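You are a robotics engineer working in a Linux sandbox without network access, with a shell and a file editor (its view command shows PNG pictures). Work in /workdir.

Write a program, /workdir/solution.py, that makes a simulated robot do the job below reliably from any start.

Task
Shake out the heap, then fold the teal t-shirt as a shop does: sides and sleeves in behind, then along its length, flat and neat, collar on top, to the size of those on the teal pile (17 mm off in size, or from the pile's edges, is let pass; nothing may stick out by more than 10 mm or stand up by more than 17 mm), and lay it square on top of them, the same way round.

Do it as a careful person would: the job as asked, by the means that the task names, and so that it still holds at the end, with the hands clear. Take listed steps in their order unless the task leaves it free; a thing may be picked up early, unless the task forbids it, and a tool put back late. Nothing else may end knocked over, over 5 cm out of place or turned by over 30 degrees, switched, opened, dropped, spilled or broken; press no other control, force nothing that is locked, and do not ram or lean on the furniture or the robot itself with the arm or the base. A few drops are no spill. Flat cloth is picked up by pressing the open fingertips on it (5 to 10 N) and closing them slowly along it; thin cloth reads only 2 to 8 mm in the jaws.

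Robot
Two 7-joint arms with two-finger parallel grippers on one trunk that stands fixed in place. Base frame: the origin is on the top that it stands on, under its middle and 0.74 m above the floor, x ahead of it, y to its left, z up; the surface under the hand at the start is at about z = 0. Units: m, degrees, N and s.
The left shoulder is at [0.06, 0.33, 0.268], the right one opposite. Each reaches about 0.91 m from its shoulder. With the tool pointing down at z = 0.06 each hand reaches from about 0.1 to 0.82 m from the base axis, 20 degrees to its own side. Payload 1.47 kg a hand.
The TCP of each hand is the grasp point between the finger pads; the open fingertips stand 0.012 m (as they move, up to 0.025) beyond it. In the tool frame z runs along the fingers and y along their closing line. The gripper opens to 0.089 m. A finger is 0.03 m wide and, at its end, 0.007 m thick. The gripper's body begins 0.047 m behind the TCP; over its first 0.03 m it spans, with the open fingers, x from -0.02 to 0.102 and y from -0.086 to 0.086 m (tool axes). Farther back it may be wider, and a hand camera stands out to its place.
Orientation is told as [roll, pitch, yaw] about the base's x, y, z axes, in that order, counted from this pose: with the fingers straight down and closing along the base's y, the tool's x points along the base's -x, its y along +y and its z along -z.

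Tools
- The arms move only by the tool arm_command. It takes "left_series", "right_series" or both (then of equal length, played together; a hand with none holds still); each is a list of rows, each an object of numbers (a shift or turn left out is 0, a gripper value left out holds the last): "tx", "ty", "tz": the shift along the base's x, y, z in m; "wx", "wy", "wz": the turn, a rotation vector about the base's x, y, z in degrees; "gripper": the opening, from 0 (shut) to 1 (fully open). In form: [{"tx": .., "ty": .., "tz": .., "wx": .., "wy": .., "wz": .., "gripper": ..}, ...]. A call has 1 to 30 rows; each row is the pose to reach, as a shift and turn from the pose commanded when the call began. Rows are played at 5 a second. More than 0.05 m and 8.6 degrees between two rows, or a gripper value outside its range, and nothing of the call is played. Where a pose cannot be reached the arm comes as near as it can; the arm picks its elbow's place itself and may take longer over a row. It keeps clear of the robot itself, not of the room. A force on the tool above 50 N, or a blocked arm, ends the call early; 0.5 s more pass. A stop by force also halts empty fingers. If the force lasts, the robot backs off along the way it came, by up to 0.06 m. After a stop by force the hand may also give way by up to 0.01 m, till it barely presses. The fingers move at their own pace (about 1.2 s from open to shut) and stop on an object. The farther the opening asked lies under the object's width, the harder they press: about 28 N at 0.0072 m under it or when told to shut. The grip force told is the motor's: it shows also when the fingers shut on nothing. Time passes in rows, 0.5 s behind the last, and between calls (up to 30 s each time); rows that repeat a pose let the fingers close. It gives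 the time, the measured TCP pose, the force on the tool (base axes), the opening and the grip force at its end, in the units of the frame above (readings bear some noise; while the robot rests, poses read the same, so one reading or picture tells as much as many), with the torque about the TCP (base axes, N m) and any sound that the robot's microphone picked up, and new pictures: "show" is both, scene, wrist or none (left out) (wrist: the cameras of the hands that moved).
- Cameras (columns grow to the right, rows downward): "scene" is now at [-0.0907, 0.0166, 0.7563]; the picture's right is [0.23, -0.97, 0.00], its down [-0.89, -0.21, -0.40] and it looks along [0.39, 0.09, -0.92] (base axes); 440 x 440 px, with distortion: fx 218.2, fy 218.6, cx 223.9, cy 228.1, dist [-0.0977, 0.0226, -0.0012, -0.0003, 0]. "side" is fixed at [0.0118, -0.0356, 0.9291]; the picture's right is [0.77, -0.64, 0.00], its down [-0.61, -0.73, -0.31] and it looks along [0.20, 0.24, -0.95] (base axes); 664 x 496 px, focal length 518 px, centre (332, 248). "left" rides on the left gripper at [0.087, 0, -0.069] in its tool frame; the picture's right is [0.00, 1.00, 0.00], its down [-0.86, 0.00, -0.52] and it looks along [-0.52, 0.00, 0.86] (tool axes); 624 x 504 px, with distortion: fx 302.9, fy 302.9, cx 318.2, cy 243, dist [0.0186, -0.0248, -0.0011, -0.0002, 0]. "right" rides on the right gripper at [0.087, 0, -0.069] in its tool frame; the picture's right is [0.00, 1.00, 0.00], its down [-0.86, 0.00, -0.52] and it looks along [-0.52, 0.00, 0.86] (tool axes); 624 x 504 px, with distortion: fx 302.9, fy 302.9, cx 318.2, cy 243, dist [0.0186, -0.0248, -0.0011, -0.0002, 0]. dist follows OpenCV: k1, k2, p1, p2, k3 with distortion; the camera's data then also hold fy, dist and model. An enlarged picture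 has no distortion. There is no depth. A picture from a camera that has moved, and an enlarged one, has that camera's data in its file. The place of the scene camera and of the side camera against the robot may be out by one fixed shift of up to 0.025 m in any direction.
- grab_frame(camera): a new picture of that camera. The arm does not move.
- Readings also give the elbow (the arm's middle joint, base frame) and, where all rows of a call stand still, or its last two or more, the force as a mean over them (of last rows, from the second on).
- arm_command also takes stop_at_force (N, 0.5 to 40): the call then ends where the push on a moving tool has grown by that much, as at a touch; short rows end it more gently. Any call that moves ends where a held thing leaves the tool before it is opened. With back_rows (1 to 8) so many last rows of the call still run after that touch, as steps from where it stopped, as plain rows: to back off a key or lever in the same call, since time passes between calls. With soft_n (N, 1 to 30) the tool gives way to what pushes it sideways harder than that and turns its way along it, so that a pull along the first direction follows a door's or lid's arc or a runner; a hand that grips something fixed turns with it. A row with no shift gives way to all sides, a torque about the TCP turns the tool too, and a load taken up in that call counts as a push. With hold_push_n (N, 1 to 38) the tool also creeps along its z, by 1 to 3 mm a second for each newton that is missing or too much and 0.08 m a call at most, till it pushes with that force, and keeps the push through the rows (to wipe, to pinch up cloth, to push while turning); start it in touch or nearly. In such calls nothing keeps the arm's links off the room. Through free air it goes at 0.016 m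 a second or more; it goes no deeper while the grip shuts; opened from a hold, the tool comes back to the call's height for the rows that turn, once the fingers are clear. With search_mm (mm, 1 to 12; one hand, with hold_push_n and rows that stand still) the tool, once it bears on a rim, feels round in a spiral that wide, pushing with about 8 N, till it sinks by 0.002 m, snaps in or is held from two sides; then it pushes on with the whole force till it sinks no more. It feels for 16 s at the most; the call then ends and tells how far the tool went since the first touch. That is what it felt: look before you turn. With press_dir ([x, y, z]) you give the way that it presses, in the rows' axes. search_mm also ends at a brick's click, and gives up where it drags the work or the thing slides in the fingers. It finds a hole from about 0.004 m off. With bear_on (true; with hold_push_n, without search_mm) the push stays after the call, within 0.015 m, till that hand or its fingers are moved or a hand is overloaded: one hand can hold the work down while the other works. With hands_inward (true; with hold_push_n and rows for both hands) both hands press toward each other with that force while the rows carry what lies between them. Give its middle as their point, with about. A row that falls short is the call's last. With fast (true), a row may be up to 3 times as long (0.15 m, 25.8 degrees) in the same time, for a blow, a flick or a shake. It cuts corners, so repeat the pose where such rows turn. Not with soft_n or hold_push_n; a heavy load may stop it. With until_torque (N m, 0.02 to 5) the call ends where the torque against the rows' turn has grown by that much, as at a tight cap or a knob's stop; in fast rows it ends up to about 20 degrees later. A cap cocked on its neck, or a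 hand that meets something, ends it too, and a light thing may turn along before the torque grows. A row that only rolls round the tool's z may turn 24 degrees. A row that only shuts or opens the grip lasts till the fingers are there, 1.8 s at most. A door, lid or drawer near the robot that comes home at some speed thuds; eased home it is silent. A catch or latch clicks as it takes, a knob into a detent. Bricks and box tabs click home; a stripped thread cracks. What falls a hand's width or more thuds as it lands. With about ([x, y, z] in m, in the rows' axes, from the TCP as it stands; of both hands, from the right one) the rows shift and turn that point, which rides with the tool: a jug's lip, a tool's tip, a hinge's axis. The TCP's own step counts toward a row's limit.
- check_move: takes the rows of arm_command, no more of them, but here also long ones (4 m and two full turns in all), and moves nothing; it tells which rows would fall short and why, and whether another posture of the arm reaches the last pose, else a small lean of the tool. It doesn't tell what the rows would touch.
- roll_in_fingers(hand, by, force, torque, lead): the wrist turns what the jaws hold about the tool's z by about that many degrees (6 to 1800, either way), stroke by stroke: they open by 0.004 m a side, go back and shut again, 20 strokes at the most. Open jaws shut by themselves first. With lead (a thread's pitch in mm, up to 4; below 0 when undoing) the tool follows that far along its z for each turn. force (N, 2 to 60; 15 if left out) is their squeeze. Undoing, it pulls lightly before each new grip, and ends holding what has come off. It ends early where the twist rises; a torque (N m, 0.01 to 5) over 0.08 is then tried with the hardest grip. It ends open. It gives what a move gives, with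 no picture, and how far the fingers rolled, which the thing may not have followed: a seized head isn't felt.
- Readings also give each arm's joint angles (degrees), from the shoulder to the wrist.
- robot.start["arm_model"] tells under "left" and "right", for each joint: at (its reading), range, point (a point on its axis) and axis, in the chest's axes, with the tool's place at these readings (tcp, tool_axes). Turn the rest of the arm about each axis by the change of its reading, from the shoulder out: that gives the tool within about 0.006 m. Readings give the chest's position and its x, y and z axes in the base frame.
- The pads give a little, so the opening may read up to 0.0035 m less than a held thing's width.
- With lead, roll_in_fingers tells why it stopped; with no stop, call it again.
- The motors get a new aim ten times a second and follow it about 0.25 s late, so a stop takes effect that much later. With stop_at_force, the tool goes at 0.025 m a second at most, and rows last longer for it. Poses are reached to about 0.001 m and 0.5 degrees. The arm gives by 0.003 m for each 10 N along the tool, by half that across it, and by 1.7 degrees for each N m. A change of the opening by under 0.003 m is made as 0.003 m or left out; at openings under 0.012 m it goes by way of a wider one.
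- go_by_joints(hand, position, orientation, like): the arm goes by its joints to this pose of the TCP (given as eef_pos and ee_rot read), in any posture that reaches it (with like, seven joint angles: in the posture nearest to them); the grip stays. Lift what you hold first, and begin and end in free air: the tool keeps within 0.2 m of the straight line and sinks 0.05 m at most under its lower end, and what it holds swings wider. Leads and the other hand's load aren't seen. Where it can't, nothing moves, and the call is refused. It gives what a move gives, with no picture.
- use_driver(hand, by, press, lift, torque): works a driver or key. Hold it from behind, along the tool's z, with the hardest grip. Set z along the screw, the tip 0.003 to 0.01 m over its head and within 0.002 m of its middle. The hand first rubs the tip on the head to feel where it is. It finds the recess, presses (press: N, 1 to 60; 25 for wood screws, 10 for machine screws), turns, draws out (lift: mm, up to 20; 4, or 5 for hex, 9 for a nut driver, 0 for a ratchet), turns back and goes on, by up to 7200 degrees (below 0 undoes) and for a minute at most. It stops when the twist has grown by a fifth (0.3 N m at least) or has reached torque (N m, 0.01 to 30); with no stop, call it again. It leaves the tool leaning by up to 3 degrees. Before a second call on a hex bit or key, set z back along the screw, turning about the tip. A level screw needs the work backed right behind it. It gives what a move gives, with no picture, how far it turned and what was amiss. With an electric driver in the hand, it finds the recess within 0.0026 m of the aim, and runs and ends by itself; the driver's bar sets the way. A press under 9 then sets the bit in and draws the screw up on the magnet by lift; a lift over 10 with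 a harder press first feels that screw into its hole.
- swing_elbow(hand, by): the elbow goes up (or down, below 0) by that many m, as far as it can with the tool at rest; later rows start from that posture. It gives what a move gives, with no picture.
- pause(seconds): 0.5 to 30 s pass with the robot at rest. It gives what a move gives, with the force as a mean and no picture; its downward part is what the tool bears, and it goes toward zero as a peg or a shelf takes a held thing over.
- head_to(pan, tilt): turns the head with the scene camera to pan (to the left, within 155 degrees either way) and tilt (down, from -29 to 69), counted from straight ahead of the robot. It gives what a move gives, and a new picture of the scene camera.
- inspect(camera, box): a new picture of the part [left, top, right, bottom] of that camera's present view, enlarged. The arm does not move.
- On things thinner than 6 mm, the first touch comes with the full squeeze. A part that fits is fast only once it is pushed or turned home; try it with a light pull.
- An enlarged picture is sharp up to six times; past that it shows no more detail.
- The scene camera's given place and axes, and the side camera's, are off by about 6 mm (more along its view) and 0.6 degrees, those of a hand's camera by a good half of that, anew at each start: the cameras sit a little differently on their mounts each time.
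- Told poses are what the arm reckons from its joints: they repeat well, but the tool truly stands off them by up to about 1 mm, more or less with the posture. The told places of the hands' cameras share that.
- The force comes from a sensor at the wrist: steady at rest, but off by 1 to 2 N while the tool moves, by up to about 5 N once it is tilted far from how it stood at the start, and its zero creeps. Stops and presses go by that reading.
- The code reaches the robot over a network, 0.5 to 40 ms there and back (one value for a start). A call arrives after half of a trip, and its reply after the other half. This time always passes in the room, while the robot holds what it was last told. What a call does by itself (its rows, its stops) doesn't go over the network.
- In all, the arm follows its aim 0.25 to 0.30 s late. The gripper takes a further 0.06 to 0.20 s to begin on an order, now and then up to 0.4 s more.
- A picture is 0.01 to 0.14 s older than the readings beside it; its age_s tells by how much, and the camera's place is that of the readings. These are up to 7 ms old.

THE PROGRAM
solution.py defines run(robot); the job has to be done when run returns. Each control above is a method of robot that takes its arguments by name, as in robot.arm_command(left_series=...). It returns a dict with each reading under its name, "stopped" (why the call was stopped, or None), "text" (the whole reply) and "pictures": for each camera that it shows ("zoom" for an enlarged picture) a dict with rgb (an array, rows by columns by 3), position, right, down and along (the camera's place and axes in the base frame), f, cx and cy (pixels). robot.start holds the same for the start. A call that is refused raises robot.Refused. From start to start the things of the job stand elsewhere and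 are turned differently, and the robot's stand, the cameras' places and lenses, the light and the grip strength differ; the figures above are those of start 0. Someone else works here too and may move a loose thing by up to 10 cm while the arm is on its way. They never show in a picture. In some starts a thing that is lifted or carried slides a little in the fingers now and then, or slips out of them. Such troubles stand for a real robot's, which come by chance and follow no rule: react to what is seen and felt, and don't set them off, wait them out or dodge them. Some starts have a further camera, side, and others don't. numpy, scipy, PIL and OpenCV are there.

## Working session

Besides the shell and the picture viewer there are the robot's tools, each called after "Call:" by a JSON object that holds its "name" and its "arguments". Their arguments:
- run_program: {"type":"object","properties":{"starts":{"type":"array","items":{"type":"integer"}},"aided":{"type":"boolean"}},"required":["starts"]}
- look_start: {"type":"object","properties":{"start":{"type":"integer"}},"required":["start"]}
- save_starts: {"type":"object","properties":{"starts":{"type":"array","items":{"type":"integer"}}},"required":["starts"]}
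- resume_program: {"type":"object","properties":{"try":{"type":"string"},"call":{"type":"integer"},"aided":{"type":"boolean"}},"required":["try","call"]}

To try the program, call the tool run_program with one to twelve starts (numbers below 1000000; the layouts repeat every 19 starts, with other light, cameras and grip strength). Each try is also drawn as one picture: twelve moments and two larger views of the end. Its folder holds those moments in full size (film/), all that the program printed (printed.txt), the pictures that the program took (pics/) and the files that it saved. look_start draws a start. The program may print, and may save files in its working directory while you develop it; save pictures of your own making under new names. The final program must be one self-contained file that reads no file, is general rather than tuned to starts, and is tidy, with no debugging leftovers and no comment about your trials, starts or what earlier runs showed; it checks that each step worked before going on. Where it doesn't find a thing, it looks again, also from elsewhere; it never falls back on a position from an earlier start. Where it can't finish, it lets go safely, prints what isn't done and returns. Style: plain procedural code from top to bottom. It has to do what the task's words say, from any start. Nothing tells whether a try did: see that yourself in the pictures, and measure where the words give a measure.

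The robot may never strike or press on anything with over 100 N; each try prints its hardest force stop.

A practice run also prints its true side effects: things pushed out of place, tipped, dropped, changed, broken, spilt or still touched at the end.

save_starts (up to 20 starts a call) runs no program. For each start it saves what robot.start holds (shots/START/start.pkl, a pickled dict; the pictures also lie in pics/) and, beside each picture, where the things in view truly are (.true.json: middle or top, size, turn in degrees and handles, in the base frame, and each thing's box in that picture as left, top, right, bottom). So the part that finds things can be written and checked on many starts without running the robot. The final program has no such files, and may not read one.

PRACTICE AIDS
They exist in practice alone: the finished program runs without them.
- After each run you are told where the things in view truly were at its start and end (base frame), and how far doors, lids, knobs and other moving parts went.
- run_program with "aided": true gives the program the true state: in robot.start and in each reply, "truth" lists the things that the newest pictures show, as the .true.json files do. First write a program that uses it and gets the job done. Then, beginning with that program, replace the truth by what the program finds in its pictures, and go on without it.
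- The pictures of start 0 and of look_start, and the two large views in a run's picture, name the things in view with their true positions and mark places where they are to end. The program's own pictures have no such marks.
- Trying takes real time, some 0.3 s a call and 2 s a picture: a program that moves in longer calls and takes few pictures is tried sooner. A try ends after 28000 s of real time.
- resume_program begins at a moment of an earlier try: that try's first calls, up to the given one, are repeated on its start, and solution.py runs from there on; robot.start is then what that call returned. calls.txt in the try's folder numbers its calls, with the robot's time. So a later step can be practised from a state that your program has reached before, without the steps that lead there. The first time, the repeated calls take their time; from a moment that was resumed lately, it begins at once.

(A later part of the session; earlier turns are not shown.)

View /tmp/a.png

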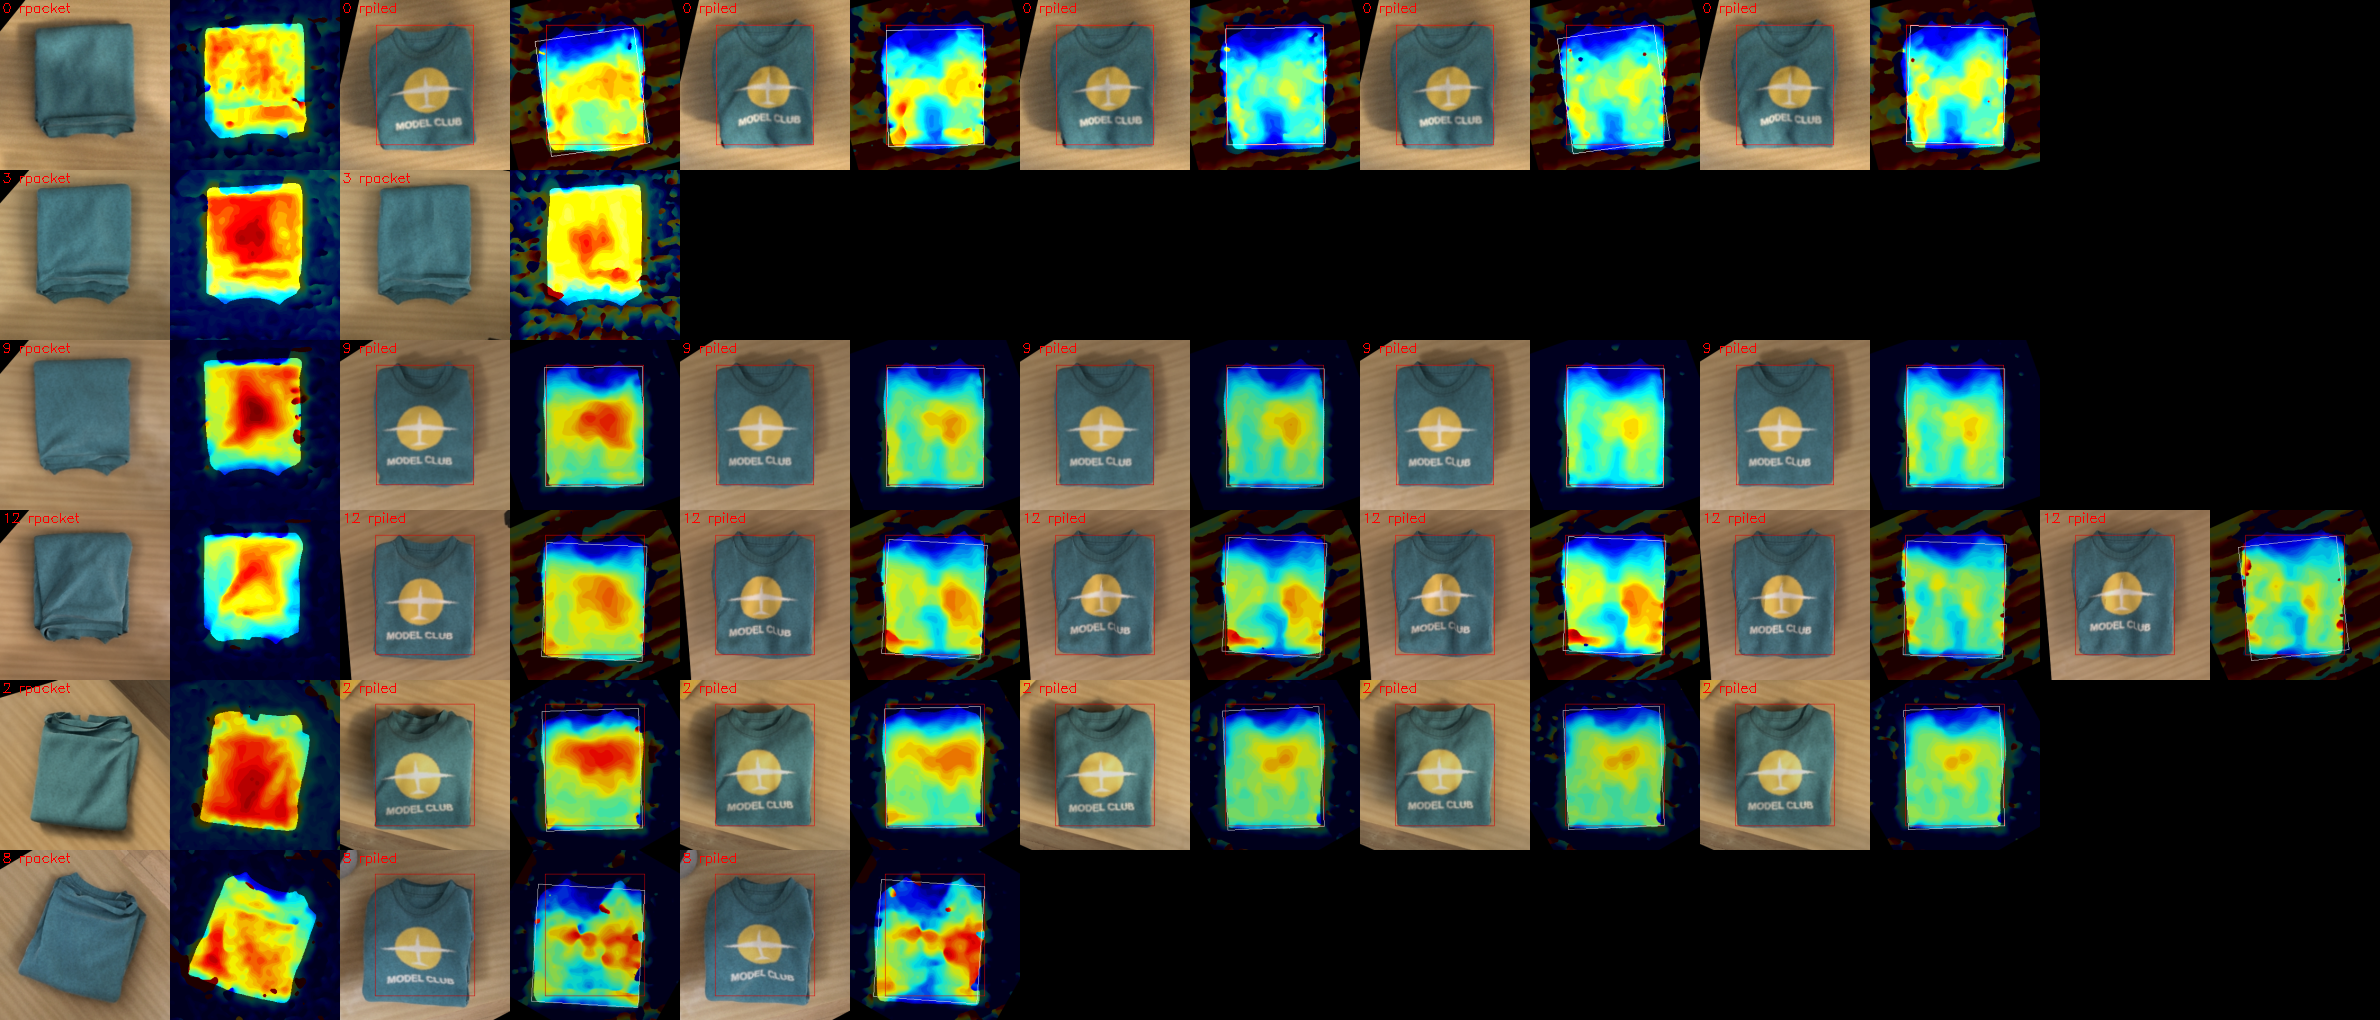

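```bash
cd /workdir && wc -l src/*.py && cat src/a_body.py
```

```text
   204 src/a_body.py
   374 src/b_motion.py
   217 src/c_see.py
   890 src/d_job.py
    10 src/t.py
    60 src/t_flap.py
    38 src/t_ik.py
    63 src/t_push.py
    36 src/t_push2.py
    95 src/x_debug.py
   229 src/x_first.py
    65 src/x_see.py
  2281 total
import itertools

import cv2
import numpy as np
from scipy.spatial.transform import Rotation as Rot

HANDS = ('left', 'right')
OTHER = {'left': 'right', 'right': 'left'}
BASE = {'left': np.array([0.06, 0.33]), 'right': np.array([0.06, -0.33])}
SHOULDER_Z = 0.268
DOWN = np.diag([-1.0, 1.0, -1.0])
FULL = 0.089
SHELF_Z, SHELF_DEPTH = 0.70, 0.24       # room left along the wall behind the table for what hangs on it
S = {}


# ---------------------------------------------------------------- geometry
# A "stance" of a hand is [x, y, z, cam, tilt_x, tilt_y]: the lowest edge of the shut fingertips, the
# direction of its camera side and the way and angle that its fingertips lean (degrees).

def unit(a):
    return np.stack([np.cos(np.radians(a)), np.sin(np.radians(a))], -1)


def angle(v):
    v = np.asarray(v)
    return np.degrees(np.arctan2(v[..., 1], v[..., 0]))


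def wrap(a):
    return (a + 180.0) % 360.0 - 180.0


def norm(v):
    return np.linalg.norm(v, axis=-1)


def normed(v):
    return v / np.maximum(norm(v), 1e-9)[..., None]


def left_of(v):
    return np.stack([-v[..., 1], v[..., 0]], -1)


def dot(a, b):
    return np.sum(a * b, -1)


def middle(o):
    return (o.max(0) + o.min(0)) / 2


def ring(centre, radius):
    return centre + radius * unit(np.arange(0.0, 360.0, 30.0))


def stance(h, xy, z, cam=None, tilt=(0.0, 0.0)):
    az = angle(np.asarray(xy)[:2] - BASE[h])
    return np.array([xy[0], xy[1], z, az if cam is None else az + wrap(cam - az), tilt[0], tilt[1]])


def raised(V, dz):
    return V + np.array([0, 0, dz, 0, 0, 0])


def tip_offset(R):
    edge = np.clip(6 * R[..., 2, :2], -1, 1) * [0.015, 0.007]
    return 0.0245 * R[..., 2] - edge[..., :1] * R[..., 0] - edge[..., 1:] * R[..., 1]


def tool_pose(V):
    """TCP place and tool axes of stances."""
    V = np.asarray(V, float)
    flat = V.reshape(-1, 6)
    zero = np.zeros(len(flat))
    swing = Rot.from_rotvec(np.stack([flat[:, 5], -flat[:, 4], zero], 1), degrees=True)
    twist = Rot.from_rotvec(np.stack([zero, zero, flat[:, 3] + 180], 1), degrees=True)
    R = ((swing * twist).as_matrix() @ DOWN).reshape(V.shape[:-1] + (3, 3))
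    return V[..., :3] - tip_offset(R), R


def stance_of(h, p, R):
    tilt = normed(R[:2, 2]) * np.degrees(np.arccos(np.clip(-R[2, 2], -1, 1)))
    swing = Rot.from_rotvec([tilt[1], -tilt[0], 0], degrees=True).as_matrix()
    tips = p + tip_offset(R)
    return stance(h, tips, tips[2], angle((swing.T @ R)[:, 0]), tilt)


# ---------------------------------------------------------------- room for the arms
HAND_BALLS = np.array([[0, 0, 0], [0, 0.035, -0.06], [0, -0.035, -0.06], [0.085, 0, -0.08],
                       [0, 0, -0.11], [0, 0, -0.175], [0, 0, -0.24]])
RADII = np.array([0.02, 0.035, 0.035, 0.032, 0.048, 0.045, 0.05,
                  0.06, 0.05, 0.05, 0.06, 0.08, 0.07, 0.07, 0.09, 0.07, 0.065])


def limbs(h, V):
    """Balls that cover the arm with its elbow on top, and how far (m) its joints stay from their limits."""
    p, R = tool_pose(V)
    z = R[..., 2]
    shoulder = np.r_[BASE[h], SHOULDER_Z]
    flange = p - 0.247 * z
    fore = normed((flange - shoulder) * [1, 1, 0]) + [0, 0, 0.3]
    for _ in range(6):
        side = normed(fore - dot(fore, z)[..., None] * z)
        wrist = flange - 0.076 * side
        out = normed((wrist - shoulder) * [1, 1, 0])
        W = dot(wrist - shoulder, out) + 1j * (wrist[..., 2] - SHOULDER_Z)
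        D = np.abs(W)
        E = 0.2977 * W / D * np.exp(1j * np.arccos(np.clip((D * D - 0.0347) / (0.5954 * D), -1, 1)))
        f = (W - E) / np.abs(W - E) * np.exp(-0.2225j)
        fore = f.real[..., None] * out + f.imag[..., None] * [0, 0, 1]
    arm = np.stack([W, W - 0.09 * f, W - 0.18 * f, W - 0.27 * f, E, 0.68 * E, 0.36 * E, 0 * E, 0 * E - 0.11j, 0 * E - 0.21j], -1)
    arm = shoulder + arm.real[..., None] * out[..., None, :] + arm.imag[..., None] * [0, 0, 1]
    hand = p[..., None, :] + np.einsum('...ij,kj->...ki', R, HAND_BALLS)
    bend = np.degrees(np.arccos(np.clip(dot(fore, z), -1, 1)))
    roll = np.degrees(np.arccos(np.clip(dot(side, R[..., 0]), -1, 1)))
    up = normed([0, 0, 1] - fore[..., 2:] * fore)
    twist = np.degrees(np.arccos(np.clip(-dot(normed(z - dot(z, fore)[..., None] * fore), up), -1, 1)))
    joints = np.minimum.reduce([0.645 - D, (D - 0.175) / 1.5, (W.real - 0.07) / 2, (bend - 8) / 400, (160 - roll) / 800, (95 - twist) / 600])
    return np.concatenate([hand, arm], -2), joints


def room_around(P):
    """Least room (m) that an arm's balls leave to the walls, the shelf, the mast and the arm itself."""
    gaps = np.hypot(P[..., 0] - np.clip(P[..., 0], -0.08, np.where(P[..., 2] < 0.2, 0.05, 0.0)), P[..., 1]) - 0.035
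    for normal, offset, wall in S['edges']:
        if wall:
            a = offset + 0.01 - P[..., :2] @ normal
            shelf = np.hypot(np.maximum(a - SHELF_DEPTH, 0), np.maximum(SHELF_Z - P[..., 2], 0))
            gaps = np.minimum.reduce([gaps, a, shelf if wall == 'back' else a])
    gaps[..., 1:7] = np.minimum(gaps[..., 1:7], P[..., 1:7, 2] + 0.02)
    own = norm(P[..., :7, None, :] - P[..., None, 14:, :]) - RADII[:7, None] - RADII[14:]
    return np.minimum((gaps - RADII)[..., :12].min(-1), own.min((-1, -2)) + 0.015)


def slack(h, V):
    """Least room (m) that stances leave, to the joints' limits and around the arm."""
    P, joints = limbs(h, V)
    return np.minimum(room_around(P), joints)


def apart(L, R):
    """Least distance between the two arms, from their balls."""
    L, R = L.astype(np.float32), R.astype(np.float32)
    d2 = dot(L, L)[..., :, None] + dot(R, R)[..., None, :] - 2 * L @ np.swapaxes(R, -1, -2)
    return (np.sqrt(np.maximum(d2, 0)) - RADII[:, None] - RADII).min((-1, -2))


ENOUGH = 0.025
HOVER = 0.06
NO_SPINS = (0.0,), (0.0,)
# Leans of a hand about its closing line, at the beginning and the end of a path.
ANY_LEAN = [(a, b) for a in range(-40, 51, 10) for b in range(-40, 51, 10) if abs(a - b) <= 50]
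STEADY_LEAN = [(a, a) for a in range(-40, 41, 5)]
SLOW_LEAN = [(a, a + b) for a in range(-40, 41, 5) for b in (0, 15, -15, 30, -30) if abs(a + b) <= 50]


def with_hover(V):
    return np.concatenate([V, raised(V[..., [0, -1], :], HOVER)], -2)


def postures(h, way, keep, spins=(0.0,), leans=ANY_LEAN):
    """The best ways for a hand to follow a path of stances, leaning about its closing line, either side forward, turned by one of the spins."""
    az = angle(way[:, :2] - BASE[h])
    spin, flip, a, b = np.array([(s, f, a, b) for s in spins for f in (0.0, 180.0) for a, b in leans if a == b or len(way) > 1]).T
    V = np.tile(way, (len(spin), 1, 1))
    V[..., 3] += (az[0] + wrap(way[0, 3] + spin + flip - az[0]) - way[0, 3])[:, None]
    V[..., 4:] += np.linspace(a, b, len(way)).T[..., None] * unit(V[..., 3])
    costs = (np.abs(a) + np.abs(b) + (1 if leans is ANY_LEAN else 4) * np.abs(a - b) + 2 * np.abs(spin)) * 6e-5 + np.abs(V[..., 3] - az).max(1) * 2e-5
    costs += 0.03 * max(norm(way[:, :2] - BASE[h]).max() - 0.45, 0)
    room = np.minimum(slack(h, with_hover(V)).min(1), ENOUGH)
    order = np.argsort(costs - room)
    rank = np.where(flip[order] > 0, np.cumsum(flip[order] > 0), np.cumsum(flip[order] == 0))
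    best = order[rank <= keep]
    return V[best], room[best], costs[best]


def share_out(ways, keep=40, spins=NO_SPINS, orders=(HANDS, HANDS[::-1]), leans=ANY_LEAN):
    """Gives one or two paths to the hands. Returns the room that this leaves and each hand's stances, in the paths' order."""
    found = []
    for order in orders:
        sets = {h: postures(h, way, keep, spin, leans) for h, way, spin in zip(order, ways, spins)}
        if len(ways) == 1:
            V, room, cost = sets[order[0]]
            found.append((room[0] - cost[0], room[0], {order[0]: V[0]}))
            continue
        (VL, room_l, cost_l), (VR, room_r, cost_r) = sets['left'], sets['right']
        room = np.minimum(room_l[:, None], room_r)
        if room.max() > -0.03:
            L, R = limbs('left', with_hover(VL))[0], limbs('right', with_hover(VR))[0]
            room = np.minimum(room, apart(L[:, None], R[None]).min(-1))
        else:
            room = room - 0.2
        score = room - cost_l[:, None] - cost_r
        i, j = np.unravel_index(score.argmax(), score.shape)
        found.append((score[i, j], room[i, j], {h: VL[i] if h == 'left' else VR[j] for h in order}))
    return max(found, key=lambda f: f[0])[1:]


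def room_along(legs):
    """Least room that both arms have on straight ways through these legs."""
    ways = {h: np.concatenate([np.linspace(a[h], b[h], 6) for a, b in zip(legs, legs[1:])]) for h in HANDS}
    return min(min(slack(h, ways[h]).min() for h in HANDS), apart(*(limbs(h, ways[h])[0] for h in HANDS)).min())
```

```bash
cd /workdir && cat src/b_motion.py
```

```text
# ---------------------------------------------------------------- moving
class Halt(Exception):
    """A move or a grasp did not come off; the step may be tried again."""


class Slip(Halt):
    """The cloth left a hand on the way; holds the legs that were still to go."""


class Spoilt(Exception):
    """The shirt does not lie as a step needs it; it has to be shaken out anew."""


def measured(h):
    r = S['last']
    return np.array(r[h + '_eef_pos']), Rot.from_euler('xyz', r[h + '_ee_rot'], degrees=True).as_matrix() @ DOWN


def take_reading(reply, hands=()):
    """Keeps a reply; the named hands are from now on taken to be aimed where they stand."""
    S['last'] = reply
    for h in hands:
        S['aim'][h] = stance_of(h, *measured(h))
    return reply


def force(h):
    return np.array(S['last'][h + '_wrist_force'])


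def opening(h):
    return S['last'][h + '_finger_gap']


def forward(h, q):
    """TCP place, tool axes and the joints' points and axes at these joint angles."""
    model = S['model'][h]
    turns = Rot.from_rotvec(normed(np.array(model['axis'])) * np.subtract(q, model['at'])[:, None], degrees=True).as_matrix()
    R, t, points, axes = np.eye(3), np.array(S['chest']), [], []
    for a, p, turn in zip(model['axis'], model['point'], turns):
        points.append(R @ p + t)
        axes.append(R @ a)
        t, R = t + R @ (p - turn @ p), R @ turn
    return R @ np.array(model['tcp']) + t, R @ np.array(model['tool_axes']).T, np.array(points), np.array(axes)


def joint_step(h, q, p, R, free=slice(None)):
    """The least change of the free joints that takes the tool toward a pose."""
    t, Q, points, axes = forward(h, q)
    miss = np.r_[p - t, 0.3 * Rot.from_matrix(R @ Q.T).as_rotvec()]
    J = np.r_[np.cross(axes, t - points).T, 0.3 * axes.T][:, free]
    change = np.degrees(J.T @ np.linalg.solve(J @ J.T + 2e-5 * np.eye(6), miss))
    return change * min(1.0, 20.0 / max(np.abs(change).max(), 1e-9))


def upright_posture(h, V):
    """Joint angles for a stance, with the elbow on top."""
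    p, R = tool_pose(V)
    sign = -1.0 if h == 'left' else 1.0
    az = angle((p - 0.2 * R[:, 2])[:2] - BASE[h])
    q = np.array([sign * az, 10.0, 0.0, 110.0, 0.0, 60.0, sign * wrap(az - V[3])])
    free = [0, 1, 3, 4, 5, 6]
    for _ in range(40):
        q[free] += joint_step(h, q, p, R, free)
    return wrap(q)


def jump(robot, h, V):
    """Goes by joints to a stance, in the posture with the elbow on top."""
    p, R = tool_pose(V)
    rpy = Rot.from_matrix(R @ DOWN.T).as_euler('xyz', degrees=True)
    reply = take_reading(robot.go_by_joints(hand=h, position=p.tolist(), orientation=rpy.tolist(), like=upright_posture(h, V).tolist()))
    remark(reply)  #dbg
    S['aim'][h] = V
    if reply['stopped']:
        take_reading(reply, [h])
        raise Halt('an arm was stopped')


def centre_elbow(robot, h):
    """Brings an elbow back on top: by the joints where the hand may sway as much as that takes, else by a swing."""
    V = S['aim'][h]
    sway = max(min(0.25 * V[2], slack(h, V)), 0.003) if opening(h) > 0.012 else 0.004
    for swung in (False, True):
        halfway = (np.array(S['last'][h + '_joint angles']) + upright_posture(h, V)) / 2
        if V[2] > 0.04 and norm(forward(h, halfway)[0] - tool_pose(V)[0]) < sway:
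            try:
                return jump(robot, h, V)
            except robot.Refused as why:  #dbg
                log('      refused', why)  #dbg
            except robot.Refused:
                pass
        if not swung:
            take_reading(robot.swing_elbow(hand=h, by=0.15))


def foreseen(h, way):
    """The balls that cover an arm as it follows stances: with the elbow on top, and as it drifts from its present posture."""
    q = np.array(S['last'][h + '_joint angles'])
    way = np.vstack([S['aim'][h], way])
    on_top = limbs(h, way)[0]
    P = on_top.copy()
    for k, V in enumerate(way):
        for pose in zip(*tool_pose(np.linspace(way[max(k - 1, 0)], V, 4)[1:])):
            q += joint_step(h, q, *pose)
        _, _, points, axes = forward(h, q)
        fore = axes[4] * np.sign(axes[4] @ (points[4] - points[3]))
        P[k, 7:11] = points[4] - np.outer([0, 0.09, 0.18, 0.27], fore)
        P[k, 11:14] = points[1] + np.outer([1, 0.68, 0.36], points[3] - points[1])
    return on_top, P


def mind_elbows(robot, rows):
    """Brings elbows back on top that are about to drift too near to something. Returns how many rows can then be played."""
    count = len(next(iter(rows.values())))
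    centred = []
    while True:
        balls = {h: foreseen(h, rows.get(h, np.zeros((0, 6)))) for h in HANDS}
        safe, rooms = {}, []
        for h in HANDS:
            drift = norm(balls[h][0][:, 11] - balls[h][1][:, 11])
            planned, room = (np.minimum(room_around(P), apart(P, balls[OTHER[h]][1])) for P in balls[h])
            S['drift'][h] = drift[0] if h in centred else min(S['drift'][h], drift[0])
            bad = drift > S['drift'][h] + np.where(room < np.minimum(planned - 0.008, 0.02), 0.012, 0.11 if h in rows else 1.0)
            safe[h] = min(int(np.argmax(np.r_[bad[1:], True])), count) if len(bad) > 1 else count
            rooms += [room] * (h in rows)
            if h in centred or safe[h] < 2 and safe[h] < count: log('      elbow', h, S['last']['time'], np.round(drift[:3], 3), np.round(room[:3], 3))  #dbg
        due = [h for h in HANDS if safe[h] < min(2, count) and h not in centred]
        if not due:
            size = min(max(min(safe.values()), 2), count)
            if min(room[1:size + 1].min() for room in rooms) < 0.002: log('      tight', S['last']['time'], [np.round(room[[0, room[:size + 1].argmin()]], 3) for room in rooms])  #dbg
            if any(room[1:size + 1].min() < min(room[0] - 0.002, -0.018) for room in rooms):
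                raise Halt('the way is not free')
            return size
        centre_elbow(robot, due[0])
        centred.append(due[0])


def play(robot, rows, gaps, **options):
    """Plays rows of stances (hand -> array) with their openings (hand -> list)."""
    count, k = len(next(iter(rows.values()))), 0
    while k < count:
        size = 30 if 'fast' in options else mind_elbows(robot, {h: V[k:k + 30] for h, V in rows.items()})
        part = {h: V[k:k + size] for h, V in rows.items()}
        series = {}
        for h, V in part.items():
            p0, R0 = tool_pose(S['aim'][h])
            p, R = tool_pose(V)
            steps = np.c_[p - p0, Rot.from_matrix(R @ R0.T).as_rotvec(degrees=True)]
            series[h + '_series'] = [dict(zip(('tx', 'ty', 'tz', 'wx', 'wy', 'wz'), map(float, s))) for s in steps]
            for row, gap in zip(series[h + '_series'], gaps[h][k:]):
                if gap is not None:
                    row['gripper'] = min(float(gap) / FULL, 1.0)
        reply = take_reading(robot.arm_command(**series, **options))
        remark(reply)  #dbg
        if reply['stopped'] or 'out of reach' in reply['text']:
            take_reading(reply, rows)
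            if 'left the tool' not in str(reply['stopped']):
                raise Halt('an arm was stopped')
            k += int(sum(norm(V[:, :3] - S['aim'][h][:3]) + np.abs(wrap(V[:, 3] - S['aim'][h][3])) / 200 for h, V in part.items()).argmin())
            for h, V in rows.items():
                S['aim'][h][3] = V[k, 3] + wrap(S['aim'][h][3] - V[k, 3])
            raise Slip([dict({h: V[i] for h, V in rows.items()}, gap=next(iter(gaps.values()))[i]) for i in range(k, count)])
        for h, V in part.items():
            S['aim'][h] = np.array(V[-1])
        k += size


def glide(robot, *legs, step=0.045, turn=8.0, **options):
    """Goes through legs (hand -> stance). A leg may also give 'gap', its own 'step' and its least 'rows'."""
    hands = [h for h in HANDS if any(h in leg for leg in legs)]
    now = {h: S['aim'][h] for h in hands}
    rows, gaps = {h: [] for h in hands}, {h: [] for h in hands}
    for leg in legs:
        count = leg.get('rows', 1)
        for h in hands:
            p, R = tool_pose(np.linspace(now[h], leg.get(h, now[h]), 5))
            turned = np.degrees(Rot.from_matrix(R[1:] @ np.swapaxes(R[:-1], 1, 2)).magnitude())
            count = max(count, 4 * norm(np.diff(p, axis=0)).max() / leg.get('step', step), 4 * turned.max() / turn)
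        count = int(np.ceil(count))
        for h in hands:
            rows[h] += list(np.linspace(now[h], leg.get(h, now[h]), count + 1)[1:])
            gaps[h] += [leg.get('gap') if h in leg else None] * count
            now[h] = rows[h][-1]
    play(robot, {h: np.array(V) for h, V in rows.items()}, gaps, **options)


def past_slips(robot, *legs, **options):
    """Goes through legs, and goes on where the robot stops because cloth left a hand."""
    while legs:
        try:
            legs = glide(robot, *legs, **options)
        except Slip as slip:
            legs = slip.args[0][1:]


def grip(robot, hands, gap):
    take_reading(robot.arm_command(**{h + '_series': [{'gripper': gap / FULL}] for h in hands}))


def round_base(h, A, B, f):
    """Stances between two others, on a curve round the arm's base."""
    ends = []
    for V in (A, B):
        az, out = angle(V[:2] - BASE[h]), normed(V[:2] - BASE[h])
        ends.append([norm(V[:2] - BASE[h]), az, V[2], wrap(V[3] - az), V[4:] @ out, V[4:] @ left_of(out)])
    r, az, z, cam, ahead, aside = (np.array(ends[0]) + np.outer(f, np.subtract(ends[1], ends[0]))).T
    out = unit(az)
    V = np.c_[BASE[h] + r[:, None] * out, z, az + cam, ahead[:, None] * out + aside[:, None] * left_of(out)]
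    V[:, 3] += A[3] - (ends[0][1] + ends[0][3])
    return V


def resting(h):
    out = unit(30.0 if h == 'left' else -3.0)
    return stance(h, BASE[h] + 0.36 * out, 0.2, tilt=5 * out)


def slack_alone(h, V):
    """Least room (m) that stances leave while the other arm rests."""
    P, joints = limbs(h, V)
    return np.minimum.reduce([room_around(P), joints, apart(P, limbs(OTHER[h], resting(OTHER[h]))[0])])


def travel(robot, goals, gap=None):
    """Takes empty hands through free air to stances. The other hand, unless it is shut, makes way if it has to."""
    start = dict(S['aim'])
    goals = {h: V for h, V in goals.items() if np.abs(V - start[h]).max() > 1e-6} or goals
    f = np.linspace(0, 1, 7)[1:]
    rest = {h: resting(h) for h in HANDS}
    plans = []
    for aside in ({}, rest) if len(goals) == 1 else ({},):
        end = {**start, **aside, **goals}
        lifted = {h: raised(V, max(HOVER - V[2], 0)) if end[h] is not V else V for h, V in start.items()}
        plans.append([lifted, end])
        for h in HANDS:
            o = OTHER[h]
            plans.append([lifted, {h: end[h], o: lifted[o]}, end])
            plans.append([lifted, {h: rest[h], o: end[o]}, end])
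            plans.append([lifted, {h: rest[h], o: lifted[o]}, {h: rest[h], o: end[o]}, end])
    shut = [h for h in HANDS if h not in goals and opening(h) < 0.012]
    best = None
    for plan in [plan for plan in plans if all(leg[h] is start[h] for leg in plan for h in shut)]:
        ways = {h: np.concatenate([round_base(h, a[h], b[h], f) for a, b in zip(plan, plan[1:])]) for h in HANDS}
        between = apart(*(limbs(h, ways[h])[0] for h in HANDS))
        room = np.minimum.reduce([slack(h, ways[h]) for h in HANDS] + [between])
        length = np.maximum(*(norm(np.diff(ways[h][:, :3], axis=0)) for h in HANDS)).sum()
        score = min(room.min(), ENOUGH) + 0.3 * min(room[-1], ENOUGH) + 0.1 * min(between[1:-2].min(), 0.08) - 0.005 * length - 0.001 * len(plan)
        if best is None or score > best[0]:
            best = score, plan, ways, room.min()
    _, plan, ways, room = best
    if room < 0.005: log('   travel room', round(room, 3), len(plan))  #dbg
    if room < min(room_along([start, start]), 0.0) - 0.01:
        raise Halt('there is no free way')
    moving = [h for h in HANDS if np.abs(ways[h] - start[h]).max() > 1e-6] or list(goals)
    marks = {h: np.vstack([plan[0][h], ways[h]])[::2] for h in moving}
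    for h in moving:
        marks[h][:, 3] = np.unwrap(marks[h][:, 3], period=360)
    legs = [dict({h: marks[h][i] for h in moving}, gap=gap if i else None) for i in range(len(marks[moving[0]]))]
    glide(robot, *legs[all(plan[0][h][2] == start[h][2] for h in moving):], step=0.049, turn=8.4)
    for h in moving:
        V = S['aim'][h]
        S['aim'][h] = stance(h, V, V[2], V[3], V[4:])


def through(marks, spacing=0.04):
    """Places along the straight lines through some marks."""
    marks = np.array(marks, float)
    return np.vstack([marks[0]] + [np.linspace(a, b, int(norm(b - a) / spacing) + 2)[1:] for a, b in zip(marks, marks[1:])])


def free_way(h, points, cam=None):
    """Stances at these places that lean toward or away from the arm's base as little and as evenly as leaves it room."""
    leans = np.arange(-40, 71, 2.0)
    V = np.array([[stance(h, p, p[2], cam)] * len(leans) for p in points])
    V[..., 4:] = leans[:, None] * normed(V[..., :2] - BASE[h])
    wrist = norm(limbs(h, V)[0][..., 7, :2] - BASE[h])
    costs = np.abs(leans) * 2e-4 + 2 * np.maximum(ENOUGH - slack(h, V), 0) + 0.6 * np.maximum(0.15 - wrist, 0)
    change = 3e-4 * np.maximum(np.abs(leans[:, None] - leans) - 6, 0) ** 2
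    for k in range(1, len(V)):
        costs[k] += (costs[k - 1] + change).min(1)
    best = [costs[-1].argmin()]
    for k in range(len(V) - 2, -1, -1):
        best.insert(0, (costs[k] + change[best[0]]).argmin())
    return V[np.arange(len(V)), best]


CAMERA = np.array([0.087, 0, -0.069])
CAMERA_AXES = np.array([[0, 1, 0], [-0.856, 0, -0.517], [-0.517, 0, 0.856]])


def clear_of_fingers(u, v):
    """How far directions in a hand camera's view lie from its open fingers and from the picture's borders."""
    u = np.abs(u)
    past = np.maximum.reduce([0.13 - v, np.minimum(0.68 - v, 0.32 - u), 0.7 * (u - 0.42 - v)])
    return np.minimum.reduce([past, 1.0 - u, v + 0.78])


def viewpoint(points, height, hands=HANDS, sway=0.0):
    """A hand and a stance from which its camera, at a height, has a free view of these places, also when shifted sideways by sway."""
    hull = cv2.convexHull(points.astype(np.float32))[:, 0]
    hull = np.linspace(hull, np.roll(hull, 1, 0), 4)[1:].transpose(1, 0, 2).reshape(-1, 2)[::len(hull) // 12 + 1]
    target, half = middle(points), np.ptp(points, axis=0).mean() / 2
    lean, turn, aim = np.array(list(itertools.product(np.arange(-12.0, 46.0, 6.0), np.arange(-120.0, 121.0, 15.0), (-28, -23, -18, -13)))).T
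    options = []
    for h in hands:
        cam = angle(target - BASE[h]) + turn
        ahead = np.tan(np.radians(lean + aim))
        V = np.c_[np.zeros((len(lean), 3)), cam, lean[:, None] * unit(cam)]
        p, R = tool_pose(V)
        eye = np.c_[target - (ahead * height)[:, None] * unit(cam), np.full(len(lean), height)]
        V[:, :3] = eye - R @ CAMERA - p
        rays = (np.c_[hull, np.zeros(len(hull))] - eye[:, None]) @ R @ CAMERA_AXES.T
        framed = clear_of_fingers(rays[..., 0] / rays[..., 2], rays[..., 1] / rays[..., 2]).min(1)
        balls = limbs(h, V)[0]
        down = np.clip(1 - balls[:, 12:, 2:] / height, 0, 1)
        sight = norm(balls[:, 12:, :2] - eye[:, None, :2] - down * (target - eye[:, None, :2])) - RADII[12:] - down[..., 0] * half
        other = limbs(OTHER[h], resting(OTHER[h]) if len(hands) == 2 else S['aim'][OTHER[h]])[0]
        room = np.minimum.reduce([slack(h, V), norm(balls[:, 7, :2] - BASE[h]) - 0.13 - sway, apart(balls, other) - 0.01]) - 0.5 * sway
        effort = np.maximum(norm(V[:, :3] - S['aim'][h][:3]) / 0.25, np.abs(wrap(S['aim'][h][3] - angle(S['aim'][h][:2] - BASE[h])) - turn) / 42)
        score = (np.minimum(room, ENOUGH) + 0.3 * np.minimum(sight.min(1), 0) + 0.3 * np.minimum(framed - 0.05, 0)
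                 - 0.02 * np.abs(ahead) - 3e-5 * np.abs(turn) - 0.002 * effort)
        options.append((score.max() - 0.008 * (h == 'right'), h, V[score.argmax()]))
    _, h, V = max(options, key=lambda option: option[0])
    return h, stance(h, V, V[2], V[3], V[4:])


# ---------------------------------------------------------------- taking and letting go of cloth
def press(robot, spots, push, tolerance=1.7):
    """Comes down from above on stances and corrects their height till each hand bears with this force."""
    zero = {h: force(h)[2] for h in spots}
    aim = dict(spots)
    glide(robot, {h: raised(V, 0.014) for h, V in aim.items()}, dict(aim, rows=2))
    for _ in range(4):
        felt = {h: force(h)[2] - zero[h] for h in spots}
        log('   press', {h[0]: (round(float(felt[h]), 1), round(float(aim[h][2]), 4)) for h in spots})  #dbg
        if all(abs(f - push) < tolerance for f in felt.values()):
            break
        aim = {h: raised(aim[h], np.clip((f - push) * 0.00055, -0.004, 0.006) - (0.001 if f < 0.7 else 0)) for h, f in felt.items()}
        glide(robot, dict(aim, rows=2))


def pinch(robot, spots, inward, gap, push=7.0, least=0.0014):
    """Presses the open fingertips on the cloth at stances and shuts them; a hand that misses tries farther inward."""
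    travel(robot, {h: raised(V, HOVER) for h, V in spots.items()}, gap)
    S['seen'] = None
    for _ in range(3):
        press(robot, spots, push)
        grip(robot, spots, 0.0)
        tell('pinched', list(spots))  #dbg
        spots = {h: V + np.r_[0.004 * inward[h], 0, 0, 0, 0] for h, V in spots.items() if opening(h) < least}
        if not spots:
            return
        gap, push = gap + 0.008, push + 1.0
        glide(robot, dict({h: raised(S['aim'][h], 0.006) for h in spots}, gap=0.012, rows=2),
              dict({h: raised(V, 0.03) for h, V in spots.items()}, gap=gap, rows=3))
    raise Halt('the fingers did not get hold of the cloth')


def let_go(robot):
    """Sets down what the hands hold, opens them and takes them to rest."""
    for attempt in range(4):
        try:
            take_reading(S['last'], HANDS)
            low = {h: raised(V, 0.09 - V[2]) for h, V in S['aim'].items() if V[2] > 0.12 and 0.001 < opening(h) < 0.012}
            if low and attempt == 0:
                past_slips(robot, low)
            grip(robot, HANDS, 0.04)
            past_slips(robot, {h: raised(V, np.clip(0.12 - V[2], 0.004, 0.07)) for h, V in S['aim'].items()})
            return travel(robot, {h: resting(h) for h in HANDS}, FULL)
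        except (Halt, robot.Refused):
            pass
```

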